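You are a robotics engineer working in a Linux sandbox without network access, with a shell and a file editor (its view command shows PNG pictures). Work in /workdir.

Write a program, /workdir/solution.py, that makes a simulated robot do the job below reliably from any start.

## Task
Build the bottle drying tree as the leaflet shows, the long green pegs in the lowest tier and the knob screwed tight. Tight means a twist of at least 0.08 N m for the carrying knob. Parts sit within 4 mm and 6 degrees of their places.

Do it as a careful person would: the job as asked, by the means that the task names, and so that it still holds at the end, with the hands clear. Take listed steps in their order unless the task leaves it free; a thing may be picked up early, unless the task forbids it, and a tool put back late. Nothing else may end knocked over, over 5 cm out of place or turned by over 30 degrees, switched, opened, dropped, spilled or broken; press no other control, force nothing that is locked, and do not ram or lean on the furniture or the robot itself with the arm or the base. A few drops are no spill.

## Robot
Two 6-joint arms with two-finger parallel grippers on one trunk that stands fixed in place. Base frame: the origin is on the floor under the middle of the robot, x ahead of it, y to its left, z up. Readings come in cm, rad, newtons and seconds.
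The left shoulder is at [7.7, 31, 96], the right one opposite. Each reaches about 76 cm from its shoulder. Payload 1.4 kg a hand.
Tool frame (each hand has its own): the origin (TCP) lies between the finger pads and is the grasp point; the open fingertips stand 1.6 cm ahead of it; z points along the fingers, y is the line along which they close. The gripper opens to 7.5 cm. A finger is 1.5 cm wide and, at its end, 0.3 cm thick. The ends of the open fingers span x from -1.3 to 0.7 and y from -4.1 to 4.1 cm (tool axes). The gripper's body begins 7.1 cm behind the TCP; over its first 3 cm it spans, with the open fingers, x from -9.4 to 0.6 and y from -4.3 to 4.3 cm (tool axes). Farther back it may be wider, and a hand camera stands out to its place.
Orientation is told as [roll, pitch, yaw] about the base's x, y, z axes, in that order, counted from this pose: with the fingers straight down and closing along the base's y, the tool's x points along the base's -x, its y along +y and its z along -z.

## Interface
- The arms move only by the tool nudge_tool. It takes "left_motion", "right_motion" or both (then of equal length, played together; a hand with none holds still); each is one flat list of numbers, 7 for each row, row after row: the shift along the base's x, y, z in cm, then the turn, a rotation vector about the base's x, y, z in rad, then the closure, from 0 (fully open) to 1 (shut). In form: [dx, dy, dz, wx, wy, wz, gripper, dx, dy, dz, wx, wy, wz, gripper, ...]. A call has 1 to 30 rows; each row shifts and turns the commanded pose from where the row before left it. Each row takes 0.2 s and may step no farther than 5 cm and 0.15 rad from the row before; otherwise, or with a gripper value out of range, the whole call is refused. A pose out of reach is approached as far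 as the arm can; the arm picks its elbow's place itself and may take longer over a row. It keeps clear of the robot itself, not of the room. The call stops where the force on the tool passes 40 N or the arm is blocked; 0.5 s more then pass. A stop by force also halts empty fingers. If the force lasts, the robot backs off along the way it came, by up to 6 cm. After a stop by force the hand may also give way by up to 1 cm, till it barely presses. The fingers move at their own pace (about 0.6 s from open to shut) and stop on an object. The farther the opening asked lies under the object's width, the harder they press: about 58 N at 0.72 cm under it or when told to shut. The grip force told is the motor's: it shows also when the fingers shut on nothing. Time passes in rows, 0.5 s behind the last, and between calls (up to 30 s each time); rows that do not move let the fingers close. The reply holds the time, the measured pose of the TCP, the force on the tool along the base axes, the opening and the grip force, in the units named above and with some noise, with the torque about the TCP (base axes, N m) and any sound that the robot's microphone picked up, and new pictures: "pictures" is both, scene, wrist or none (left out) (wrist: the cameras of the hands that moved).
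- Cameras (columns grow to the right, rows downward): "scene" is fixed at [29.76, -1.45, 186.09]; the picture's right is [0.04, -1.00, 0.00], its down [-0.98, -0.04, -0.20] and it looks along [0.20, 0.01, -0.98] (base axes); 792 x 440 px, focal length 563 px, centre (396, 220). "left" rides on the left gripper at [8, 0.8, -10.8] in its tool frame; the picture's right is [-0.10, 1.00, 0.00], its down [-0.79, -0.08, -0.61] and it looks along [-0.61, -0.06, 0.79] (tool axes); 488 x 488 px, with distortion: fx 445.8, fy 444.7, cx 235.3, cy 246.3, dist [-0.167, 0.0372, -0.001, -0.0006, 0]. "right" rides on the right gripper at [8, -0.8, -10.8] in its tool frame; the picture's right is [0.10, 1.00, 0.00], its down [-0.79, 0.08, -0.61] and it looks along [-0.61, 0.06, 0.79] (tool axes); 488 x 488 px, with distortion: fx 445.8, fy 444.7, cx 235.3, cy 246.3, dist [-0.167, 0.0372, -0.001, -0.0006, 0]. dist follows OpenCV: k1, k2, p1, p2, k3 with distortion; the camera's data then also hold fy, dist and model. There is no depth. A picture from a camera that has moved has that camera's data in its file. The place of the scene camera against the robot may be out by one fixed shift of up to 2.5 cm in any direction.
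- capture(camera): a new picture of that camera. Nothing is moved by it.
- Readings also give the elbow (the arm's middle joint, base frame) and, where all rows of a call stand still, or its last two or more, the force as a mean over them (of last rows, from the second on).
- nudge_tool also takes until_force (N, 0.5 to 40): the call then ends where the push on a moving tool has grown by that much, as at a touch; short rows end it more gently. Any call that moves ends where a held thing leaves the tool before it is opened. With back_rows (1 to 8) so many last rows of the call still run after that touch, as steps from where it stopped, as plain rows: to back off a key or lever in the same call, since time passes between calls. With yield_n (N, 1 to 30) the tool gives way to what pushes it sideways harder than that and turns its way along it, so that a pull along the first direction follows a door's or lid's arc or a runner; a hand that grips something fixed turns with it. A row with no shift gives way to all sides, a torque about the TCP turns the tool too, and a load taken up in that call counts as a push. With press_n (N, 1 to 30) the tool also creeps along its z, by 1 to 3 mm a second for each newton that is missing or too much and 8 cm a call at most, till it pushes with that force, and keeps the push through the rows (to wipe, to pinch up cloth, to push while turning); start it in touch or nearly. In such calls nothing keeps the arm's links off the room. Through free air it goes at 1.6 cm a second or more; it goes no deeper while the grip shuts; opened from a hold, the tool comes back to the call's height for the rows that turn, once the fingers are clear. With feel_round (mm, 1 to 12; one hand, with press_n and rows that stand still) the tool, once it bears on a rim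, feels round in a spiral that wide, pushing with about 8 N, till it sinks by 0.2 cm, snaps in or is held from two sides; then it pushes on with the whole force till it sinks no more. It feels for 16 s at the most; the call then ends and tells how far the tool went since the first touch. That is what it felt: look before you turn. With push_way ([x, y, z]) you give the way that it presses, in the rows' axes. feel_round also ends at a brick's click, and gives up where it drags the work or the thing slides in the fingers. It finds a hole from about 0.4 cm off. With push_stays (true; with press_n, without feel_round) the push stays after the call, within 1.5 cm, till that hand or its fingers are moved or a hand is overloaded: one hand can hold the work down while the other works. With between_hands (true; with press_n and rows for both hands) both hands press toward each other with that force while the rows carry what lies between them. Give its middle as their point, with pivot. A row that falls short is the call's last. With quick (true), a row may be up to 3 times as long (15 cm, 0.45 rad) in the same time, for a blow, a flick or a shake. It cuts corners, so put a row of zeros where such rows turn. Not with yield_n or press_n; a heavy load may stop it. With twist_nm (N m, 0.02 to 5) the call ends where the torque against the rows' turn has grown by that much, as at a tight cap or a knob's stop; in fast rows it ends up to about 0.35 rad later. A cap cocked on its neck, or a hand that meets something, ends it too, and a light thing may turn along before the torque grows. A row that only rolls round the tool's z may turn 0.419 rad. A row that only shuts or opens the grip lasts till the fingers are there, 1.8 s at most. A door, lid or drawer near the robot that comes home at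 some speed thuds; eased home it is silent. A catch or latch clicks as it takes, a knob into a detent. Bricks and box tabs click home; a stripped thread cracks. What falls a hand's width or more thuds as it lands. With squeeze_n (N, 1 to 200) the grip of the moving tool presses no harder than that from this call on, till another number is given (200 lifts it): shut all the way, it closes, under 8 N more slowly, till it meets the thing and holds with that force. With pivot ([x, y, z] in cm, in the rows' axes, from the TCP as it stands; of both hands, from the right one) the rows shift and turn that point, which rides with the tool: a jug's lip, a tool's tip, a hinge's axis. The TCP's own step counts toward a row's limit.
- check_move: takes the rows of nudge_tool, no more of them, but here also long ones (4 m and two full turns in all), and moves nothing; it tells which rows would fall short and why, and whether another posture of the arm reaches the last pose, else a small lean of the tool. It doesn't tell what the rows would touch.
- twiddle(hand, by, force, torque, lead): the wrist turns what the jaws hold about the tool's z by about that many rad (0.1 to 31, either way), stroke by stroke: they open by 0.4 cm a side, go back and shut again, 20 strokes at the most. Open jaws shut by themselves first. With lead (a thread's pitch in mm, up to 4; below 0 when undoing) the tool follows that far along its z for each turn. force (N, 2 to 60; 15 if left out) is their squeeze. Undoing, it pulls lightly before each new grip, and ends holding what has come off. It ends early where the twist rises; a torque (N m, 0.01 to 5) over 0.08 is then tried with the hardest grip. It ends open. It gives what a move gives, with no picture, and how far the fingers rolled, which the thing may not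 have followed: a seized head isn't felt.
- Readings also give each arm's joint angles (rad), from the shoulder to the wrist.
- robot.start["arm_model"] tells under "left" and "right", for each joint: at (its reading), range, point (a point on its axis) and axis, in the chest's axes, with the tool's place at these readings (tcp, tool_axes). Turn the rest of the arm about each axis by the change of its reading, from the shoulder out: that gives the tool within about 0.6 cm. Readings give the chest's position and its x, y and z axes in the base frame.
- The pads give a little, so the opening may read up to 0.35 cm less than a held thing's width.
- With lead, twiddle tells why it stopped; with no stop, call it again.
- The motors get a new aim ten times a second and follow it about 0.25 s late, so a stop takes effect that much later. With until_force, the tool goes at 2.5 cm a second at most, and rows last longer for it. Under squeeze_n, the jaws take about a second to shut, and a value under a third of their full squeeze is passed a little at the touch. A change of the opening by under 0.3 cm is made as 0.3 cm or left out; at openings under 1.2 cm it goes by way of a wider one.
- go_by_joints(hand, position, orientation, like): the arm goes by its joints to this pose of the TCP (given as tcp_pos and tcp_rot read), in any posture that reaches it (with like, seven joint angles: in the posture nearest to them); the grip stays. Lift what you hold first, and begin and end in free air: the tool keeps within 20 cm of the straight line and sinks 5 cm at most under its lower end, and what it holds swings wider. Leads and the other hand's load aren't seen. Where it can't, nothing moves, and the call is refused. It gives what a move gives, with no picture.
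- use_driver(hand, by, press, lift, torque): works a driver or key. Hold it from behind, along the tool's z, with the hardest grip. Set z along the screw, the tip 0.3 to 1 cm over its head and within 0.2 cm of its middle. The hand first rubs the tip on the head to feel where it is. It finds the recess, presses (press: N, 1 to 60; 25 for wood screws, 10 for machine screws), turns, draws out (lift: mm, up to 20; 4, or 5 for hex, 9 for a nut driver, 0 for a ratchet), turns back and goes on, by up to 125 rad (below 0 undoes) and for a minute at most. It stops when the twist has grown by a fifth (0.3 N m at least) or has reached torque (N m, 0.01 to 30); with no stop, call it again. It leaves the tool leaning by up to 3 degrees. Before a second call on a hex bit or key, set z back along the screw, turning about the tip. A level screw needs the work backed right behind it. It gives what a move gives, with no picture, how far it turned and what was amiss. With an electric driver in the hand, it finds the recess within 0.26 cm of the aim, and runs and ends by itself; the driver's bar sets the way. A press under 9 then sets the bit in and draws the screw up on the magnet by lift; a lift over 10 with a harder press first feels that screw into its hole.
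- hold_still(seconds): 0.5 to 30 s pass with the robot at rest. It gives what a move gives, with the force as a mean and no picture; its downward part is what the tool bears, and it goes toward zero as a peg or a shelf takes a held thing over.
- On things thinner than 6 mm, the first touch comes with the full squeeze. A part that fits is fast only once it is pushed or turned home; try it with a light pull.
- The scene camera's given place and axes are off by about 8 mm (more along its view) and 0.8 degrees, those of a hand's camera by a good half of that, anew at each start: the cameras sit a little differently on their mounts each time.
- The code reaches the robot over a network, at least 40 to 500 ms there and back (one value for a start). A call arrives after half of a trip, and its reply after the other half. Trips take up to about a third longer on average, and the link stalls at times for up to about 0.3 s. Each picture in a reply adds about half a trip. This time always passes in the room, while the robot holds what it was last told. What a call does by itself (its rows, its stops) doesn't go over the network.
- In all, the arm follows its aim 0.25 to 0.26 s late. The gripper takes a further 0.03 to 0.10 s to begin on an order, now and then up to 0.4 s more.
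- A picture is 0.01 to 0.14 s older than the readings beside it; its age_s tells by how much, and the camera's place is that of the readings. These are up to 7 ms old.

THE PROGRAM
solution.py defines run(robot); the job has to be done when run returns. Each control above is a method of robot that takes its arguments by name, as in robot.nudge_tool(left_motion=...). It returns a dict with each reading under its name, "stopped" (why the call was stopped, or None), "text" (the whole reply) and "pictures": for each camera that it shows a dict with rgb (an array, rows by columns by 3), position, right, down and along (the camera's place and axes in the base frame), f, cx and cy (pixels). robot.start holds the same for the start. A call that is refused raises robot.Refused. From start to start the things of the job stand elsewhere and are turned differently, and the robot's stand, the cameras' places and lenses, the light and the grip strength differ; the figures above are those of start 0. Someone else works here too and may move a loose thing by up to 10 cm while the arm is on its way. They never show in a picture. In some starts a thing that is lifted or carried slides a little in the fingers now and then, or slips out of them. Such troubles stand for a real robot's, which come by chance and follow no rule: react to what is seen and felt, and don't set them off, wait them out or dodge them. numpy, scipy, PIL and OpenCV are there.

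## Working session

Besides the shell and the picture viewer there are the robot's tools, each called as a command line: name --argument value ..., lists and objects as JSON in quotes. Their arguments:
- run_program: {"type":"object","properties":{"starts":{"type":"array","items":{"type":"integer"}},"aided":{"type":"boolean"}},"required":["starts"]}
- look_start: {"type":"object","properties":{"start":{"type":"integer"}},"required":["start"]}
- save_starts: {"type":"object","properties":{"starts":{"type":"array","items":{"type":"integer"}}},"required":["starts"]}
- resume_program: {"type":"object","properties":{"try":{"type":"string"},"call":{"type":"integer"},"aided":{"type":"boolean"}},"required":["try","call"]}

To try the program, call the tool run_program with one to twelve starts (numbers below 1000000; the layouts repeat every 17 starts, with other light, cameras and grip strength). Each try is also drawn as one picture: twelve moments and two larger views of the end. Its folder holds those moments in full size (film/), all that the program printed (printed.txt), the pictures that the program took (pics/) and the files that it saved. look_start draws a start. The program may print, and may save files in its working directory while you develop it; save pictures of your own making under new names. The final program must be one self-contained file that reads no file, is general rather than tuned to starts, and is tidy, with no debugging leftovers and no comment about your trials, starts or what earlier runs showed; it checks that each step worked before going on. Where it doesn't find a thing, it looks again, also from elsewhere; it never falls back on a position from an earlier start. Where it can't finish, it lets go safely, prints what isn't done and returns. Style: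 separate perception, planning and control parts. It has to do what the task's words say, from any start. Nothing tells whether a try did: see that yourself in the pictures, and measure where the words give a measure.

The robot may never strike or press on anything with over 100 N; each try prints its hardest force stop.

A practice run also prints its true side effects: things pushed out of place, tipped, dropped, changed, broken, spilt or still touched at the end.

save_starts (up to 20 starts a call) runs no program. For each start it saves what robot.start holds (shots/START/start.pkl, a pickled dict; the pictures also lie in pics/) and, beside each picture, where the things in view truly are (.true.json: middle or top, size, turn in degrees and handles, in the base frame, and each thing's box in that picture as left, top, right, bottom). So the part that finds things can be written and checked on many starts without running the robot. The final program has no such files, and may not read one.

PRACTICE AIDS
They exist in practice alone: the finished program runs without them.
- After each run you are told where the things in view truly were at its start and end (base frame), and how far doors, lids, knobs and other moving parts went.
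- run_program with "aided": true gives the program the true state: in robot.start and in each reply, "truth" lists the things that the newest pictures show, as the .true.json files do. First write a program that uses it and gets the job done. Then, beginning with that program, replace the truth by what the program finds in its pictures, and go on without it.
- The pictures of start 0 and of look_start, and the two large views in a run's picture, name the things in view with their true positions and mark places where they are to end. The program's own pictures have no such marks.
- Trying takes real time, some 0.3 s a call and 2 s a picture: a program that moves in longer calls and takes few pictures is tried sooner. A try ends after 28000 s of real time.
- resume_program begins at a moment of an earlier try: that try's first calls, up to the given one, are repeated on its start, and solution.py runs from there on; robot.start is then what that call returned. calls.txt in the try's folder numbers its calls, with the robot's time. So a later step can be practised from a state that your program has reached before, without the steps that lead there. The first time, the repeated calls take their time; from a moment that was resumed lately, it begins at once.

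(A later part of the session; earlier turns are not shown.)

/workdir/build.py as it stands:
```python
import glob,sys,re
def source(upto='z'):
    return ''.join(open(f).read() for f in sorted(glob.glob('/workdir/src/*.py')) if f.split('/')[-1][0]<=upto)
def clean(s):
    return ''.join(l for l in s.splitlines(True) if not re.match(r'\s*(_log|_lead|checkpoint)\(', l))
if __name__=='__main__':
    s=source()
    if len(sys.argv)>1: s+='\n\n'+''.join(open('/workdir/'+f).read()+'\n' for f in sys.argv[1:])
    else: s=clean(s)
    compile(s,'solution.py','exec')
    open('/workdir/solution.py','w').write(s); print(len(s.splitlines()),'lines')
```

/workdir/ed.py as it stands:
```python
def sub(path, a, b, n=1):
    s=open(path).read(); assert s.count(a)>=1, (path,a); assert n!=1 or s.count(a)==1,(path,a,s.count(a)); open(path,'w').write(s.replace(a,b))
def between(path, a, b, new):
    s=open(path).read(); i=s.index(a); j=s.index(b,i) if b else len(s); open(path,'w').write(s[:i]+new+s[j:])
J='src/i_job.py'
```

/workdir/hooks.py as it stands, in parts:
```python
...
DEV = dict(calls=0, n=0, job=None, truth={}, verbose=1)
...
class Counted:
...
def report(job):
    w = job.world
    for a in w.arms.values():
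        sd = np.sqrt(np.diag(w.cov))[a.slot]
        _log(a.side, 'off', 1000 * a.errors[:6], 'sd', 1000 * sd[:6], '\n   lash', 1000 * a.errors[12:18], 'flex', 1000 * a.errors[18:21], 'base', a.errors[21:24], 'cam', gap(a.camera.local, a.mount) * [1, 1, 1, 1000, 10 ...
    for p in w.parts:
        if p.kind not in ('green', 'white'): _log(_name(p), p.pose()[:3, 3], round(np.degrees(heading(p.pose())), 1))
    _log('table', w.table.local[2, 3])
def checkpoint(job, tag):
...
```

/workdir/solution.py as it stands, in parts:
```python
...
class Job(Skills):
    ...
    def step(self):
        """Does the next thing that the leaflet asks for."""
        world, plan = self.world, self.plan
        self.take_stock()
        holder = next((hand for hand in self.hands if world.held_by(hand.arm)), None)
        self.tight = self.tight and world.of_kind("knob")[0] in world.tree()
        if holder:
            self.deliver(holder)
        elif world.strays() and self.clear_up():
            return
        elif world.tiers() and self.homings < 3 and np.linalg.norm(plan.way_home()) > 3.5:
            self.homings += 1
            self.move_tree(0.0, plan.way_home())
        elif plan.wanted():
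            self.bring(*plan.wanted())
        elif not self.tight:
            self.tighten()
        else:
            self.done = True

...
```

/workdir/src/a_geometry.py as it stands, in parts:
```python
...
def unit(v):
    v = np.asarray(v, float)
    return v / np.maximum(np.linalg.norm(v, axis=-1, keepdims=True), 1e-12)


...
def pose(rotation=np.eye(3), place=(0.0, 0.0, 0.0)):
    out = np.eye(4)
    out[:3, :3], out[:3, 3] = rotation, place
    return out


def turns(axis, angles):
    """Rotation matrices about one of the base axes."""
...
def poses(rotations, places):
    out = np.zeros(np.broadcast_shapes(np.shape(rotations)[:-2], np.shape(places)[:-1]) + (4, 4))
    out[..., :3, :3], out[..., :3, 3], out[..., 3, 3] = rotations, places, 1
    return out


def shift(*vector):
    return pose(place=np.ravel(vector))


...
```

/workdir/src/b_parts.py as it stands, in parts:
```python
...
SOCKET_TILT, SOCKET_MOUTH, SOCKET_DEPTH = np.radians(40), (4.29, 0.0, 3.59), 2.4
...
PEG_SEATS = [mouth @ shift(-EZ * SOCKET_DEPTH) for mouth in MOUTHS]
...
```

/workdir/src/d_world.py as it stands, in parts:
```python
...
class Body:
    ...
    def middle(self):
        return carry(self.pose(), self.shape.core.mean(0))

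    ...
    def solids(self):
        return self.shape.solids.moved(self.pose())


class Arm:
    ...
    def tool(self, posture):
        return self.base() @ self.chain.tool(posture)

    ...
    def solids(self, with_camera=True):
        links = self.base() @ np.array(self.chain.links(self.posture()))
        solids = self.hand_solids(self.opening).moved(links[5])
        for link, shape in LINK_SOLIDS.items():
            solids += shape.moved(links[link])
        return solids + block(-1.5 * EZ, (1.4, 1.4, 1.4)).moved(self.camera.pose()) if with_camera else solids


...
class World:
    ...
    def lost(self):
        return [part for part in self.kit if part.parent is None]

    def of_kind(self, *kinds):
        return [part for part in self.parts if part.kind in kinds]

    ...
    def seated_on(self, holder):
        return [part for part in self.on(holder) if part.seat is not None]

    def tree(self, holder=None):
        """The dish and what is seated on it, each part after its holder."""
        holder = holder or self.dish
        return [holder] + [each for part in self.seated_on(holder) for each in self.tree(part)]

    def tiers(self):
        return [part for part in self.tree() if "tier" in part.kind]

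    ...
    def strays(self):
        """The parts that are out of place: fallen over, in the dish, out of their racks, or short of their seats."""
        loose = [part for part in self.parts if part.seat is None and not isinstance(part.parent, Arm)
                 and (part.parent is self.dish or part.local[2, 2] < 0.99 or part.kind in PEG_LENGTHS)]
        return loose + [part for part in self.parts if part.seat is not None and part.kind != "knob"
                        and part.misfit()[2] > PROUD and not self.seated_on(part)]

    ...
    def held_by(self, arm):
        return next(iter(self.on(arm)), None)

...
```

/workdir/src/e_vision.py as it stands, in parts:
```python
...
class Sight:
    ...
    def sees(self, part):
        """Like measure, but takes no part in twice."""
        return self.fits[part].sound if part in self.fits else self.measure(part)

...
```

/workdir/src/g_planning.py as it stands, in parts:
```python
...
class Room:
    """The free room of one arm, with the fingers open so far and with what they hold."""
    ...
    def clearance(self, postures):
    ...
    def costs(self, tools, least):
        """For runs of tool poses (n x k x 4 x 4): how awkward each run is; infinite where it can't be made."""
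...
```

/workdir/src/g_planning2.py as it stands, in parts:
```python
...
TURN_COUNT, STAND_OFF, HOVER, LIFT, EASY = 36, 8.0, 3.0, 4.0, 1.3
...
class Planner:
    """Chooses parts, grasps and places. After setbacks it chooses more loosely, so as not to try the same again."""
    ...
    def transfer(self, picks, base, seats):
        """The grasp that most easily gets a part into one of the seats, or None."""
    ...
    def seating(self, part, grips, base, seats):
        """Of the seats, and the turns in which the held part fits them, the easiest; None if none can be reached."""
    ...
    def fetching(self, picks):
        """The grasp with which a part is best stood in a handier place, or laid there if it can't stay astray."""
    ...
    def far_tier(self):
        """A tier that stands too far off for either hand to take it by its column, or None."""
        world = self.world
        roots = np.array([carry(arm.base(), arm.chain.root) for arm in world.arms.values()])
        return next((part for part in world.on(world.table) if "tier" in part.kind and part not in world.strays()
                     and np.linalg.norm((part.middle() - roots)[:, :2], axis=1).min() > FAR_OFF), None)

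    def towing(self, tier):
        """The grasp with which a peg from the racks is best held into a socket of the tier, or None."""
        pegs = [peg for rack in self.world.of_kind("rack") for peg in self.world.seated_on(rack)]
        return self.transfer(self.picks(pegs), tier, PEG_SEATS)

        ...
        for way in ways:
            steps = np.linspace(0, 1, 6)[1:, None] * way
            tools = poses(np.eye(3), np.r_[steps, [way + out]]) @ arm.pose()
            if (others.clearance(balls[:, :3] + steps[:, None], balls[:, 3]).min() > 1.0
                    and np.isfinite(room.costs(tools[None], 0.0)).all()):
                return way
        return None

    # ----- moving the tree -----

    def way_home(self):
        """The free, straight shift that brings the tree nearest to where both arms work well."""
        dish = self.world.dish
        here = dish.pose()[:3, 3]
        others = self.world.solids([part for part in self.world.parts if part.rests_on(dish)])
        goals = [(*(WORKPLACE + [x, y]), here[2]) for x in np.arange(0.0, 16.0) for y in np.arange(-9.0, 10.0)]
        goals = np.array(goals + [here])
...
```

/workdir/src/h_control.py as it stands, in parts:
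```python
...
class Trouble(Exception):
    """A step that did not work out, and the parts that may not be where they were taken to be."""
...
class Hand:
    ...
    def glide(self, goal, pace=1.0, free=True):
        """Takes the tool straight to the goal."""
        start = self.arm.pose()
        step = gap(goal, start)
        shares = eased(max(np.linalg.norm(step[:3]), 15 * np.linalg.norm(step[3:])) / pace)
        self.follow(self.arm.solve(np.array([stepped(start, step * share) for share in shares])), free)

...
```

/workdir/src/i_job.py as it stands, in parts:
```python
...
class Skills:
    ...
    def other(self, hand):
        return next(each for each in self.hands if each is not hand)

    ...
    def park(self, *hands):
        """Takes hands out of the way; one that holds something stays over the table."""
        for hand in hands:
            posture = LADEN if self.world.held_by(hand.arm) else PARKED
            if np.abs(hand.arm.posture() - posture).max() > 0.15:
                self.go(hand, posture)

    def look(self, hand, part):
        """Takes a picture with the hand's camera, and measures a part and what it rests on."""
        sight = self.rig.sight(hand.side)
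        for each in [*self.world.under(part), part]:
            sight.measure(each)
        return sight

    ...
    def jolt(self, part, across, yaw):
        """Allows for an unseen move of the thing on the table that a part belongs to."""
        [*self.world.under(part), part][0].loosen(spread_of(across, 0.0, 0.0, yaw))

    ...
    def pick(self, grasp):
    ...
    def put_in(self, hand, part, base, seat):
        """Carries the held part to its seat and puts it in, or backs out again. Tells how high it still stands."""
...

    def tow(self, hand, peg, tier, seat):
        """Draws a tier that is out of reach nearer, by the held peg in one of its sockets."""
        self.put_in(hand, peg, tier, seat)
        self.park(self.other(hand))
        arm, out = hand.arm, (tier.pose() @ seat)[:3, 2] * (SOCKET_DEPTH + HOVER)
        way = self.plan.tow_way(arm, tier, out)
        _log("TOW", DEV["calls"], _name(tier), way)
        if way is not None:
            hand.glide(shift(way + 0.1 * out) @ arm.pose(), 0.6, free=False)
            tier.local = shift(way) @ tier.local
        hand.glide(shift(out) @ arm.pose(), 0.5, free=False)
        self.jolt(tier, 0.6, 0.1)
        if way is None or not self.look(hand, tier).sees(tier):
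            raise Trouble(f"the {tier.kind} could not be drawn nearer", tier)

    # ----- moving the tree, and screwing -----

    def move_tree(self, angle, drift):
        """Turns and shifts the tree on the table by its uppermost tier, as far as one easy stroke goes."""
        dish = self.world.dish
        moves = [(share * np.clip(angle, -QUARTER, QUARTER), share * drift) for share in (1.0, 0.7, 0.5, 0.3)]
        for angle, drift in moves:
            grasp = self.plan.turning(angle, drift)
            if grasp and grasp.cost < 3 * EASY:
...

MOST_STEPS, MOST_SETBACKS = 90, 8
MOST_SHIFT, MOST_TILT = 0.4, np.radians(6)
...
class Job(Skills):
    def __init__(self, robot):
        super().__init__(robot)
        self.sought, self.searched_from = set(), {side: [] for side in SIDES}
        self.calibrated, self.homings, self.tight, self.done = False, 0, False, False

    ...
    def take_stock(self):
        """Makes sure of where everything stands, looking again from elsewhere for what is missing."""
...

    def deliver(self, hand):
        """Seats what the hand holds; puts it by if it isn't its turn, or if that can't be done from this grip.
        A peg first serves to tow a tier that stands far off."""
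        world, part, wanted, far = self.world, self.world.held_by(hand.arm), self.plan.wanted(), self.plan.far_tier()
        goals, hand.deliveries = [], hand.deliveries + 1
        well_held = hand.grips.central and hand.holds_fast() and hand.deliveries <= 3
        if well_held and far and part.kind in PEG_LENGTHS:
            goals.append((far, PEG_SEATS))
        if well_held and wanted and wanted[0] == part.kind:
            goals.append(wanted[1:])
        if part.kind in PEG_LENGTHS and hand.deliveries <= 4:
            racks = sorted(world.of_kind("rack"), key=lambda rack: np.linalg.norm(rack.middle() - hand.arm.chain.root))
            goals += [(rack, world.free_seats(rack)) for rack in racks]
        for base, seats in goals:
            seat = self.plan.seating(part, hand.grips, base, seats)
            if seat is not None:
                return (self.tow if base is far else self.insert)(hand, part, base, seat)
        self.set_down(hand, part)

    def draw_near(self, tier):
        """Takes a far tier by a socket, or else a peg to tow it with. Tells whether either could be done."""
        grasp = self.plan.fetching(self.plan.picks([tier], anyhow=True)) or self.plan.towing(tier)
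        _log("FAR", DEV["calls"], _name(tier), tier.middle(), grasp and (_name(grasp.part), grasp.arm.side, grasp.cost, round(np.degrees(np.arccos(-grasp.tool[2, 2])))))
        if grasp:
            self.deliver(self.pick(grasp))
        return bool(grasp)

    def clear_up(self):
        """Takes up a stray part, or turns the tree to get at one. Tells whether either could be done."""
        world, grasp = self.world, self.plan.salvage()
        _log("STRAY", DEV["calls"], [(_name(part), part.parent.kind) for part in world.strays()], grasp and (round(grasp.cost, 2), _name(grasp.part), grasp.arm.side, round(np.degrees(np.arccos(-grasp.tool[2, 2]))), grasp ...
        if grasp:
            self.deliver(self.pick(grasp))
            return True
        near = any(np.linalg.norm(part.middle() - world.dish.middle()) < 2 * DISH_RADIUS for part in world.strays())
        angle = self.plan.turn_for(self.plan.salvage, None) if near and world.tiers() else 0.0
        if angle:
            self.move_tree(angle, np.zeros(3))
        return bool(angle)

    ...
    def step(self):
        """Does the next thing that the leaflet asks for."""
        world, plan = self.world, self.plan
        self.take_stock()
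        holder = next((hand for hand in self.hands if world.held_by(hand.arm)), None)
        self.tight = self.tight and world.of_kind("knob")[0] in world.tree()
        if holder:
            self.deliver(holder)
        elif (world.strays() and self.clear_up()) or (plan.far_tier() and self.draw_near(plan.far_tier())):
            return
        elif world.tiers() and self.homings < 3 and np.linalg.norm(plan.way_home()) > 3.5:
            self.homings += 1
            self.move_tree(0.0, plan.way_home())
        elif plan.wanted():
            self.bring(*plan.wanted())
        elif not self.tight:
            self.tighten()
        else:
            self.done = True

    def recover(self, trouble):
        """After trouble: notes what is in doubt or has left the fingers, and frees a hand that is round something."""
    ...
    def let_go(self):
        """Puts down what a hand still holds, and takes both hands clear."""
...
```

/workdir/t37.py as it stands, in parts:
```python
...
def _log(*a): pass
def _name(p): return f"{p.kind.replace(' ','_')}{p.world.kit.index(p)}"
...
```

```bash
cd /workdir && python3 - <<'E'
from ed import *
G='src/g_planning2.py'
between(G,'''    def towing(self, tier):''','''    # ----- moving the tree -----''','''    def _tow_ways(self, arm, tier):
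        """The free shifts of a tier toward the arm, the best first."""
        balls, others = tier.solids().balls(), self.world.solids([tier, self.world.held_by(arm)])
        inwards = turns(2, np.radians([0, 20, -20, 40, -40])) @ unit((arm.chain.root - tier.middle()) * [1, 1, 0])
        ways = np.vstack([length * inwards for length in (10.0, 7.0, 4.0)])
        steps = np.linspace(0, ways, 6)[1:, :, None]
        return ways[others.clearance(balls[:, :3] + steps, balls[:, 3]).min((0, 2)) > 1.0]

    def towing(self, tier):
        """The grasp with which a peg from the racks is best held into a socket of the tier to tow it; or None."""
        pegs = [peg for rack in self.world.of_kind("rack") for peg in self.world.seated_on(rack)]
        picks = self.picks(pegs) + self.picks(pegs, anyhow=True)
        return self.transfer([pick for pick in picks if len(self._tow_ways(pick.arm, tier))], tier, PEG_SEATS)

    def tow_way(self, arm, tier, out):
        """The shift by which the arm best tows the tier from where it is, to draw its peg out then; or None."""
        room = Room(self.world, arm, arm.opening, [tier], loaded=False)
        for way in self._tow_ways(arm, tier):
            tools = poses(np.eye(3), np.r_[np.linspace(0, way, 6)[1:], [way + out]]) @ arm.pose()
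            if np.isfinite(room.costs(tools[None], 0.0)).all():
                return way
        return None

''')
between(J,'''    def tow(self, hand, peg, tier, seat):''','''    # ----- moving the tree, and screwing''','''    def tow(self, hand, peg, tier):
        """Draws a tier that is out of reach nearer, by the held peg in one of its sockets."""
        arm, seat = hand.arm, self.plan.seating(peg, hand.grips, tier, PEG_SEATS)
        if seat is None:
            raise Trouble(f"the {tier.kind} is out of reach")
        self.put_in(hand, peg, tier, seat)
        self.park(self.other(hand))
        out = (tier.pose() @ seat)[:3, 2] * (SOCKET_DEPTH + HOVER)
        way = self.plan.tow_way(arm, tier, out)
        _log("TOW", DEV["calls"], _name(tier), way)
        if way is not None:
            hand.glide(shift(way + 0.1 * out) @ arm.pose(), 0.6, free=False)
            tier.local = shift(way) @ tier.local
        hand.glide(shift(out) @ arm.pose(), 0.5, free=False)
        self.jolt(tier, 0.6, 0.1)
        if way is None or not self.look(hand, tier).sees(tier):
            raise Trouble(f"the {tier.kind} could not be drawn nearer", tier)

''')
old=open('old/src8/i_job.py').read()
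d=old[old.index('    def deliver(self, hand):'):old.index('    def clear_up(self):')]
between(J,'''    def deliver(self, hand):''','''    def clear_up(self):''',d+'''    def draw_near(self):
        """Fetches a tier that stands far off, or else tows it. Tells whether there was such a thing to do."""
        plan, tier = self.plan, self.plan.far_tier()
        grasp = tier and (plan.fetching(plan.picks([tier], anyhow=True)) or plan.towing(tier))
        _log("FAR", DEV["calls"], tier and (_name(tier), tier.middle()), grasp and (_name(grasp.part), grasp.arm.side, grasp.cost, round(np.degrees(np.arccos(-grasp.tool[2, 2])))))
        if grasp is None or self.far_fetches == MOST_FAR_FETCHES:
            return False
        self.far_fetches += 1
        if grasp.part is tier:
            self.deliver(self.pick(grasp))
        else:
            self.tow(self.pick(grasp), grasp.part, tier)
        return True

''')
sub(J,'''(plan.far_tier() and self.draw_near(plan.far_tier())):''','''self.draw_near():''')
sub(J,'''MOST_STEPS, MOST_SETBACKS = 90, 8''','''MOST_STEPS, MOST_SETBACKS, MOST_FAR_FETCHES = 90, 8, 8''')
sub(J,'''        self.calibrated, self.homings, self.tight, self.done = False, 0, False, False''','''        self.calibrated, self.tight, self.done = False, False, False
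        self.homings, self.far_fetches = 0, 0''')
E
python3 t51.py; grep -n "def poses" -A8 src/a_geometry.py
```

```text
[88, 100, 127, 153, 179, 192, 218, 246]
[('dish', array([64., -5., 74.])), ('rack', array([47., 20., 74.])), ('rack', array([ 47., -31.,  74.])), ('top tier', array([ 67., -28.,  74.])), ('tier', array([59., 17., 74.])), ('tier', array([64., -5., 77.])), ('knob', array([ 58., -43.,  74.]))] [('white', np.float64(20.0)), ('white', np.float64(20.0)), ('green', np.float64(20.0)), ('white', np.float64(20.0)), ('green', np.float64(20.0)), ('white', np.float64(20.0)), ('green', np.float64(-31.0)), ('white', np.float64(-31.0)), ('green', np.float64(-31.0)), ('white', np.float64(-31.0)), ('white', np.float64(-31.0)), ('white', np.float64(-31.0))]
(80, 32, 0.0) True fetch False tow ('green', 'left', np.float64(0.2), 30, array([-22., -36.,   9.]), array([-10.  ,  -0.27,   0.  ])) 2.6
(80, 32, 0.4) True fetch True tow ('white', 'left', np.float64(0.2), 30, array([-22., -36.,   9.]), array([-10.  ,  -0.27,   0.  ])) 3.0
(80, 32, 0.78) True fetch False tow ('white', 'left', np.float64(0.4), 40, array([-22., -37.,   9.]), array([-9.49,  3.16,  0.  ])) 2.9
(82, 32, 0.0) True fetch False tow ('green', 'left', np.float64(0.2), 30, array([-22., -36.,   9.]), array([-10.  ,  -0.26,   0.  ])) 2.7
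(82, 32, 0.4) True fetch False tow ('green', 'left', np.float64(0.2), 30, array([-22., -36.,   9.]), array([-10.  ,  -0.26,   0.  ])) 2.8
(82, 32, 0.78) True fetch False tow ('green', 'left', np.float64(0.7), 40, array([-22., -37.,   9.]), array([-10.  ,  -0.26,   0.  ])) 2.8
(85, 32, 0.0) True fetch False tow ('green', 'left', np.float64(0.3), 30, array([-21., -34.,  16.]), array([-10.  ,  -0.25,   0.  ])) 2.8
(85, 32, 0.4) True fetch False tow ('green', 'left', np.float64(0.4), 40, array([-21., -35.,  16.]), array([-10.  ,  -0.25,   0.  ])) 2.7
(85, 32, 0.78) True fetch False tow ('green', 'left', np.float64(1.6), 60, array([-30., -30.,   9.]), array([-10.  ,  -0.25,   0.  ])) 2.7
(88, 32, 0.0) True fetch False tow ('green', 'left', np.float64(0.9), 40, array([-21., -34.,  16.]), array([-10.  ,  -0.25,   0.  ])) 2.7
(88, 32, 0.4) True fetch False tow ('green', 'left', np.float64(1.4), 50, array([-21., -35.,  16.]), array([-10.  ,  -0.25,   0.  ])) 2.5
(88, 32, 0.78) True fetch False tow None 2.6
(90, 32, 0.0) True fetch False tow None 2.5
(90, 32, 0.4) True fetch False tow None 2.5
(90, 32, 0.78) True fetch False tow None 2.5
(82, 50, 0.0) True fetch False tow ('green', 'left', np.float64(0.3), 30, array([-14., -49.,  20.]), array([-9.67, -2.55,  0.  ])) 2.7
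(82, 50, 0.4) True fetch False tow ('green', 'left', np.float64(0.2), 30, array([-28., -47.,  11.]), array([-9.67, -2.55,  0.  ])) 2.7
(82, 50, 0.78) True fetch False tow ('green', 'left', np.float64(0.5), 40, array([-28., -47.,  11.]), array([-9.67, -2.55,  0.  ])) 2.5
(80, 0, 0.0) True fetch False tow None 2.3
(80, 0, 0.4) True fetch False tow None 2.3
(80, 0, 0.78) True fetch False tow None 2.2
(84, 0, 0.0) True fetch False tow None 2.3
(84, 0, 0.4) True fetch False tow ('green', 'right', np.float64(2.5), 40, array([-35.,  19.,  16.]), None) 2.3
(84, 0, 0.78) True fetch False tow ('green', 'right', np.float64(3.3), 40, array([-15.,  23.,   6.]), None) 2.4
(84, -36, 0.0) True fetch False tow ('green', 'right', np.float64(0.2), 30, array([-22.,  36.,   9.]), array([-9.97,  0.77,  0.  ])) 2.4
(84, -36, 0.4) True fetch False tow ('green', 'right', np.float64(0.2), 30, array([-22.,  35.,   9.]), array([-9.97,  0.77,  0.  ])) 2.4
(84, -36, 0.78) True fetch False tow ('green', 'right', np.float64(0.4), 40, array([-26.,  45.,  20.]), array([-9.63, -2.69,  0.  ])) 2.4
(88, -36, 0.0) True fetch False tow ('green', 'right', np.float64(0.3), 30, array([-39.,  38.,  11.]), array([-9.97,  0.73,  0.  ])) 2.3
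(88, -36, 0.4) True fetch False tow ('green', 'right', np.float64(0.6), 40, array([-39.,  37.,  11.]), array([-9.97,  0.73,  0.  ])) 2.4
(88, -36, 0.78) True fetch False tow ('green', 'right', np.float64(1.5), 60, array([-39.,  39.,  11.]), array([-9.97,  0.73,  0.  ])) 2.5
(91, -36, 0.0) True fetch False tow ('green', 'right', np.float64(1.6), 40, array([-39.,  38.,  11.]), array([-9.98,  0.7 ,  0.  ])) 2.5
(91, -36, 0.4) True fetch False tow ('green', 'right', np.float64(3.0), 50, array([-39.,  37.,  11.]), array([-9.98,  0.7 ,  0.  ])) 2.6
(91, -36, 0.78) True fetch False tow None 2.6
(86, -50, 0.0) True fetch False tow ('green', 'right', np.float64(0.5), 40, array([-28.,  46.,  11.]), array([-8.29,  5.6 ,  0.  ])) 2.5
(86, -50, 0.4) True fetch False tow ('green', 'right', np.float64(1.4), 60, array([-28.,  46.,  11.]), array([-8.29,  5.6 ,  0.  ])) 2.4
(86, -50, 0.78) True fetch False tow ('green', 'right', np.float64(0.9), 50, array([-27.,  47.,  11.]), array([-9.7 ,  2.42,  0.  ])) 2.4
67:def poses(rotations, places):
68-    out = np.zeros(np.broadcast_shapes(np.shape(rotations)[:-2], np.shape(places)[:-1]) + (4, 4))
69-    out[..., :3, :3], out[..., :3, 3], out[..., 3, 3] = rotations, places, 1
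70-    return out
71-
72-
73-def shift(*vector):
74-    return pose(place=np.ravel(vector))
75-
```

```bash
cd /workdir && python3 - <<'E'
from ed import *
sub(J,'''        elif (world.strays() and self.clear_up()) or self.draw_near():
            return
        elif world.tiers() and self.homings < 3 and np.linalg.norm(plan.way_home()) > 3.5:
            self.homings += 1
            self.move_tree(0.0, plan.way_home())
''','''        elif world.strays() and self.clear_up():
            return
        elif world.tiers() and self.homings < 3 and np.linalg.norm(plan.way_home()) > 3.5:
            self.homings += 1
            self.move_tree(0.0, plan.way_home())
        elif self.draw_near():
            return
''')
E
cat > x9.py <<'E'
FAR_OFF = 66.0
_fetching = Planner.fetching
Planner.fetching = lambda self, picks: None if picks and picks[0].part is self.far_tier() else _fetching(self, picks)
_ways = Planner._tow_ways
def outward(self, arm, tier):
    out = -unit((arm.chain.root - tier.middle()) * [1, 1, 0])
    return np.array([l * out for l in (12, 10, 8, 6, 4, 2) if (tier.middle() + l * out)[0] < 87] + [0.5 * out])
def run(robot):
    job = Job(Counted(robot)); trouble = None; pushed = False
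    for _ in range(30):
        try:
            if trouble: job.recover(trouble)
            held = any(job.world.held_by(a) for a in job.world.arms.values())
            if job.far_fetches and not held and not job.plan.far_tier() and not job.world.strays() and not job.world.lost(): break
            if not job.calibrated: job.take_stock()
            if job.plan.far_tier() is None and not job.far_fetches: break
            Planner._tow_ways = outward if job.far_fetches == 0 else _ways
            job.step(); trouble, job.plan.setbacks = None, 0; checkpoint(job, 'step')
        except Trouble as setback:
            print('Setback:', setback); _log('TROUBLE', DEV['calls'], setback)
            trouble, job.plan.setbacks = setback, job.plan.setbacks + 1; checkpoint(job, 'trouble')
        if job.plan.setbacks > 3 or len(job.world.tree()) > 3: break
    job.let_go(); report(job)
E
python3 build.py hooks.py x9.py
```

```text
2681 lines
```

run_program --starts '[306,313,312,308]'

```text
start 306: the program ran to its end; ended at 611 s after 226 calls; force stops 0; side effects: none; picture: runs/035_start306/film.png
truly, at the start (base frame, cm): drip dish middle [56.1, -7.5, 76.7], turned 72.0 degrees; tree tier middle [69.5, 17.6, 78.7], turned -54.0 degrees; long bottle peg middle [53.5, -36.5, 81.3], turned -75.0 degrees; long bottle peg middle [52.4, -32.1, 81.3], turned -75.0 degrees; long bottle peg middle [51.6, 22.1, 81.3], turned -84.0 degrees; long bottle peg middle [52.1, 17.5, 81.3], turned -84.0 degrees; tree tier middle [56.8, 36.3, 78.7], turned 174.0 degrees; short bottle peg middle [48.9, -37.7, 79.5], turned -75.0 degrees; short bottle peg middle [47.7, -33.3, 79.5], turned -75.0 degrees; short bottle peg middle [46.6, -28.8, 79.5],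 turned -75.0 degrees; short bottle peg middle [51.2, -27.6, 79.5], turned -75.0 degrees; top tier middle [80.9, -36.1, 78.4], turned 134.0 degrees; short bottle peg middle [47.8, 12.4, 79.5], turned -84.0 degrees; short bottle peg middle [47.3, 17.0, 79.5], turned -84.0 degrees; short bottle peg middle [46.8, 21.5, 79.5], turned -84.0 degrees; short bottle peg middle [52.6, 12.9, 79.5], turned -84.0 degrees
truly, at the end (base frame, cm): drip dish middle [56.1, -7.5, 76.7], turned 72.0 degrees; tree tier middle [69.5, 17.6, 78.7], turned -54.0 degrees; long bottle peg middle [53.6, -36.5, 81.3], turned -75.0 degrees; long bottle peg middle [52.5, -32.0, 81.3], turned -80.0 degrees; long bottle peg middle [51.6, 22.1, 81.3], turned -84.0 degrees; long bottle peg middle [52.1, 17.5, 81.3], turned -84.0 degrees; tree tier middle [56.8, 36.3, 78.7], turned 174.0 degrees; short bottle peg middle [48.9, -37.7, 79.5], turned -75.0 degrees; short bottle peg middle [47.7, -33.3, 79.5], turned -75.0 degrees; short bottle peg middle [46.7, -28.9, 79.6], turned -75.0 degrees; short bottle peg middle [51.2, -27.6, 79.5], turned -75.0 degrees; top tier middle [71.2, -28.2, 78.4], turned 142.0 degrees; short bottle peg middle [47.8, 12.4, 79.5], turned -84.0 degrees; short bottle peg middle [47.3, 17.0, 79.5], turned -84.0 degrees; short bottle peg middle [46.8, 21.5, 79.5], turned -84.0 degrees; short bottle peg middle [52.6, 12.9, 79.5], turned -84.0 degrees
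Setback: the top tier could not be drawn nearer

start 313: the program ran to its end; ended at 611 s after 205 calls; force stops 0; side effects: none; picture: runs/035_start313/film.png
truly, at the start (base frame, cm): drip dish middle [55.9, -3.8, 76.7], turned -83.0 degrees; tree tier middle [58.2, 24.9, 78.7], turned 93.0 degrees; long bottle peg middle [46.3, -33.7, 81.3], turned -105.0 degrees; long bottle peg middle [47.5, -29.3, 81.3], turned -105.0 degrees; long bottle peg middle [47.4, 28.5, 81.3], turned -104.0 degrees; long bottle peg middle [46.3, 24.0, 81.3], turned -104.0 degrees; tree tier middle [68.2, 39.4, 78.7], turned 101.0 degrees; short bottle peg middle [41.7, -32.5, 79.5], turned -105.0 degrees; short bottle peg middle [42.9, -28.1, 79.5], turned -105.0 degrees; short bottle peg middle [44.0, -23.6, 79.5], turned -105.0 degrees; short bottle peg middle [48.7, -24.8, 79.5], turned -105.0 degrees; top tier middle [82.1, -36.4, 78.4], turned 63.0 degrees; short bottle peg middle [40.6, 20.7, 79.5], turned -104.0 degrees; short bottle peg middle [41.7, 25.2, 79.5], turned -104.0 degrees; short bottle peg middle [42.7, 29.6, 79.5], turned -104.0 degrees; short bottle peg middle [45.2, 19.6, 79.5], turned -104.0 degrees
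truly, at the end (base frame, cm): drip dish middle [55.9, -3.8, 76.7], turned -83.0 degrees; tree tier middle [58.2, 24.9, 78.7], turned 93.0 degrees; long bottle peg middle [46.3, -33.7, 81.3], turned -104.0 degrees; long bottle peg middle [47.5, -29.2, 81.3], turned -106.0 degrees; long bottle peg middle [47.4, 28.5, 81.3], turned -104.0 degrees; long bottle peg middle [46.3, 24.0, 81.3], turned -104.0 degrees; tree tier middle [68.2, 39.4, 78.7], turned 101.0 degrees; short bottle peg middle [41.6, -32.5, 79.5], turned -104.0 degrees; short bottle peg middle [42.8, -28.0, 79.5], turned -104.0 degrees; short bottle peg middle [44.0, -23.6, 79.5], turned -105.0 degrees; short bottle peg middle [48.5, -24.8, 79.6], turned -106.0 degrees; top tier middle [70.8, -35.1, 78.4], turned 72.0 degrees; short bottle peg middle [40.6, 20.7, 79.5], turned -104.0 degrees; short bottle peg middle [41.7, 25.2, 79.5], turned -104.0 degrees; short bottle peg middle [42.7, 29.6, 79.5], turned -104.0 degrees; short bottle peg middle [45.2, 19.6, 79.5], turned -104.0 degrees

start 312: the program ran to its end; ended at 531 s after 204 calls; force stops 0; side effects: none; picture: runs/035_start312/film.png
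truly, at the start (base frame, cm): drip dish middle [52.1, -2.1, 76.7], turned 176.0 degrees; tree tier middle [74.7, 5.2, 78.7], turned -108.0 degrees; long bottle peg middle [51.4, -30.8, 81.3], turned -72.0 degrees; long bottle peg middle [50.0, -26.4, 81.3], turned -72.0 degrees; long bottle peg middle [48.3, 31.5, 81.3], turned -59.0 degrees; long bottle peg middle [50.7, 27.6, 81.3], turned -59.0 degrees; tree tier middle [72.6, 34.5, 78.7], turned 60.0 degrees; short bottle peg middle [46.8, -32.3, 79.5], turned -72.0 degrees; short bottle peg middle [45.4, -27.9, 79.5], turned -72.0 degrees; short bottle peg middle [44.0, -23.5, 79.5], turned -72.0 degrees; short bottle peg middle [48.6, -22.1, 79.5], turned -72.0 degrees; top tier middle [72.9, -27.6, 78.4], turned -104.0 degrees; short bottle peg middle [49.0, 21.1, 79.5], turned -59.0 degrees; short bottle peg middle [46.6, 25.1, 79.5], turned -59.0 degrees; short bottle peg middle [44.2, 29.0, 79.5], turned -59.0 degrees; short bottle peg middle [53.1, 23.6, 79.5], turned -59.0 degrees
truly, at the end (base frame, cm): drip dish middle [52.1, -2.1, 76.7], turned 176.0 degrees; tree tier middle [67.4, 10.7, 78.7], turned -111.0 degrees; long bottle peg middle [51.4, -30.8, 81.3], turned -72.0 degrees; long bottle peg middle [50.0, -26.4, 81.3], turned -72.0 degrees; long bottle peg middle [48.3, 31.6, 81.3], turned -58.0 degrees; long bottle peg middle [50.8, 27.6, 81.3], turned -47.0 degrees; tree tier middle [69.4, 34.1, 78.7], turned 64.0 degrees; short bottle peg middle [46.8, -32.3, 79.5], turned -72.0 degrees; short bottle peg middle [45.4, -27.9, 79.5], turned -72.0 degrees; short bottle peg middle [44.0, -23.5, 79.5], turned -72.0 degrees; short bottle peg middle [48.6, -22.1, 79.5], turned -72.0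 degrees; top tier middle [72.9, -27.6, 78.4], turned -104.0 degrees; short bottle peg middle [49.2, 21.2, 79.5], turned -60.0 degrees; short bottle peg middle [46.7, 25.1, 79.5], turned -58.0 degrees; short bottle peg middle [44.3, 29.0, 79.5], turned -58.0 degrees; short bottle peg middle [53.2, 23.7, 79.5], turned -58.0 degrees

start 308: the program ran to its end; ended at 456 s after 159 calls; force stops 0; side effects: none; picture: runs/035_start308/film.png
truly, at the start (base frame, cm): drip dish middle [59.8, -4.0, 76.7], turned -92.0 degrees; tree tier middle [65.7, 19.1, 78.7], turned -18.0 degrees; long bottle peg middle [50.7, -41.1, 81.3], turned -100.0 degrees; long bottle peg middle [51.5, -36.6, 81.3], turned -100.0 degrees; long bottle peg middle [50.6, 26.4, 81.3], turned -88.0 degrees; long bottle peg middle [50.8, 21.8, 81.3], turned -88.0 degrees; tree tier middle [76.7, 36.4, 78.7], turned -66.0 degrees; short bottle peg middle [46.0, -40.3, 79.5], turned -100.0 degrees; short bottle peg middle [46.8, -35.7, 79.5], turned -100.0 degrees; short bottle peg middle [47.6, -31.2, 79.5], turned -100.0 degrees; short bottle peg middle [52.3, -32.1, 79.5], turned -100.0 degrees; top tier middle [63.5, -31.1, 78.4], turned -174.0 degrees; short bottle peg middle [46.2, 17.0, 79.5], turned -88.0 degrees; short bottle peg middle [46.0, 21.6, 79.5], turned -88.0 degrees; short bottle peg middle [45.8, 26.2, 79.5], turned -88.0 degrees; short bottle peg middle [51.0, 17.2, 79.5], turned -88.0 degrees
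truly, at the end (base frame, cm): drip dish middle [59.8, -4.0, 76.7], turned -92.0 degrees; tree tier middle [65.7, 19.1, 78.7], turned -18.0 degrees; long bottle peg middle [50.7, -41.1, 81.3], turned -100.0 degrees; long bottle peg middle [51.5, -36.6, 81.3], turned -100.0 degrees; long bottle peg middle [50.6, 26.4, 81.3], turned -88.0 degrees; long bottle peg middle [50.8, 21.8, 81.3], turned -88.0 degrees; tree tier middle [68.4, 39.1, 78.7], turned -71.0 degrees; short bottle peg middle [46.0, -40.3, 79.5], turned -100.0 degrees; short bottle peg middle [46.8, -35.7, 79.5], turned -100.0 degrees; short bottle peg middle [47.6, -31.2, 79.5], turned -100.0 degrees; short bottle peg middle [52.3, -32.1, 79.5], turned -100.0 degrees; top tier middle [63.5, -31.1, 78.4], turned -174.0 degrees; short bottle peg middle [46.1, 17.0, 79.5], turned -97.0 degrees; short bottle peg middle [46.0, 21.6, 79.5], turned -88.0 degrees; short bottle peg middle [45.9, 26.1, 79.6], turned -88.0 degrees; short bottle peg middle [50.9, 17.2, 79.5], turned -88.0 degrees
Setback: the white has missed its seat
```

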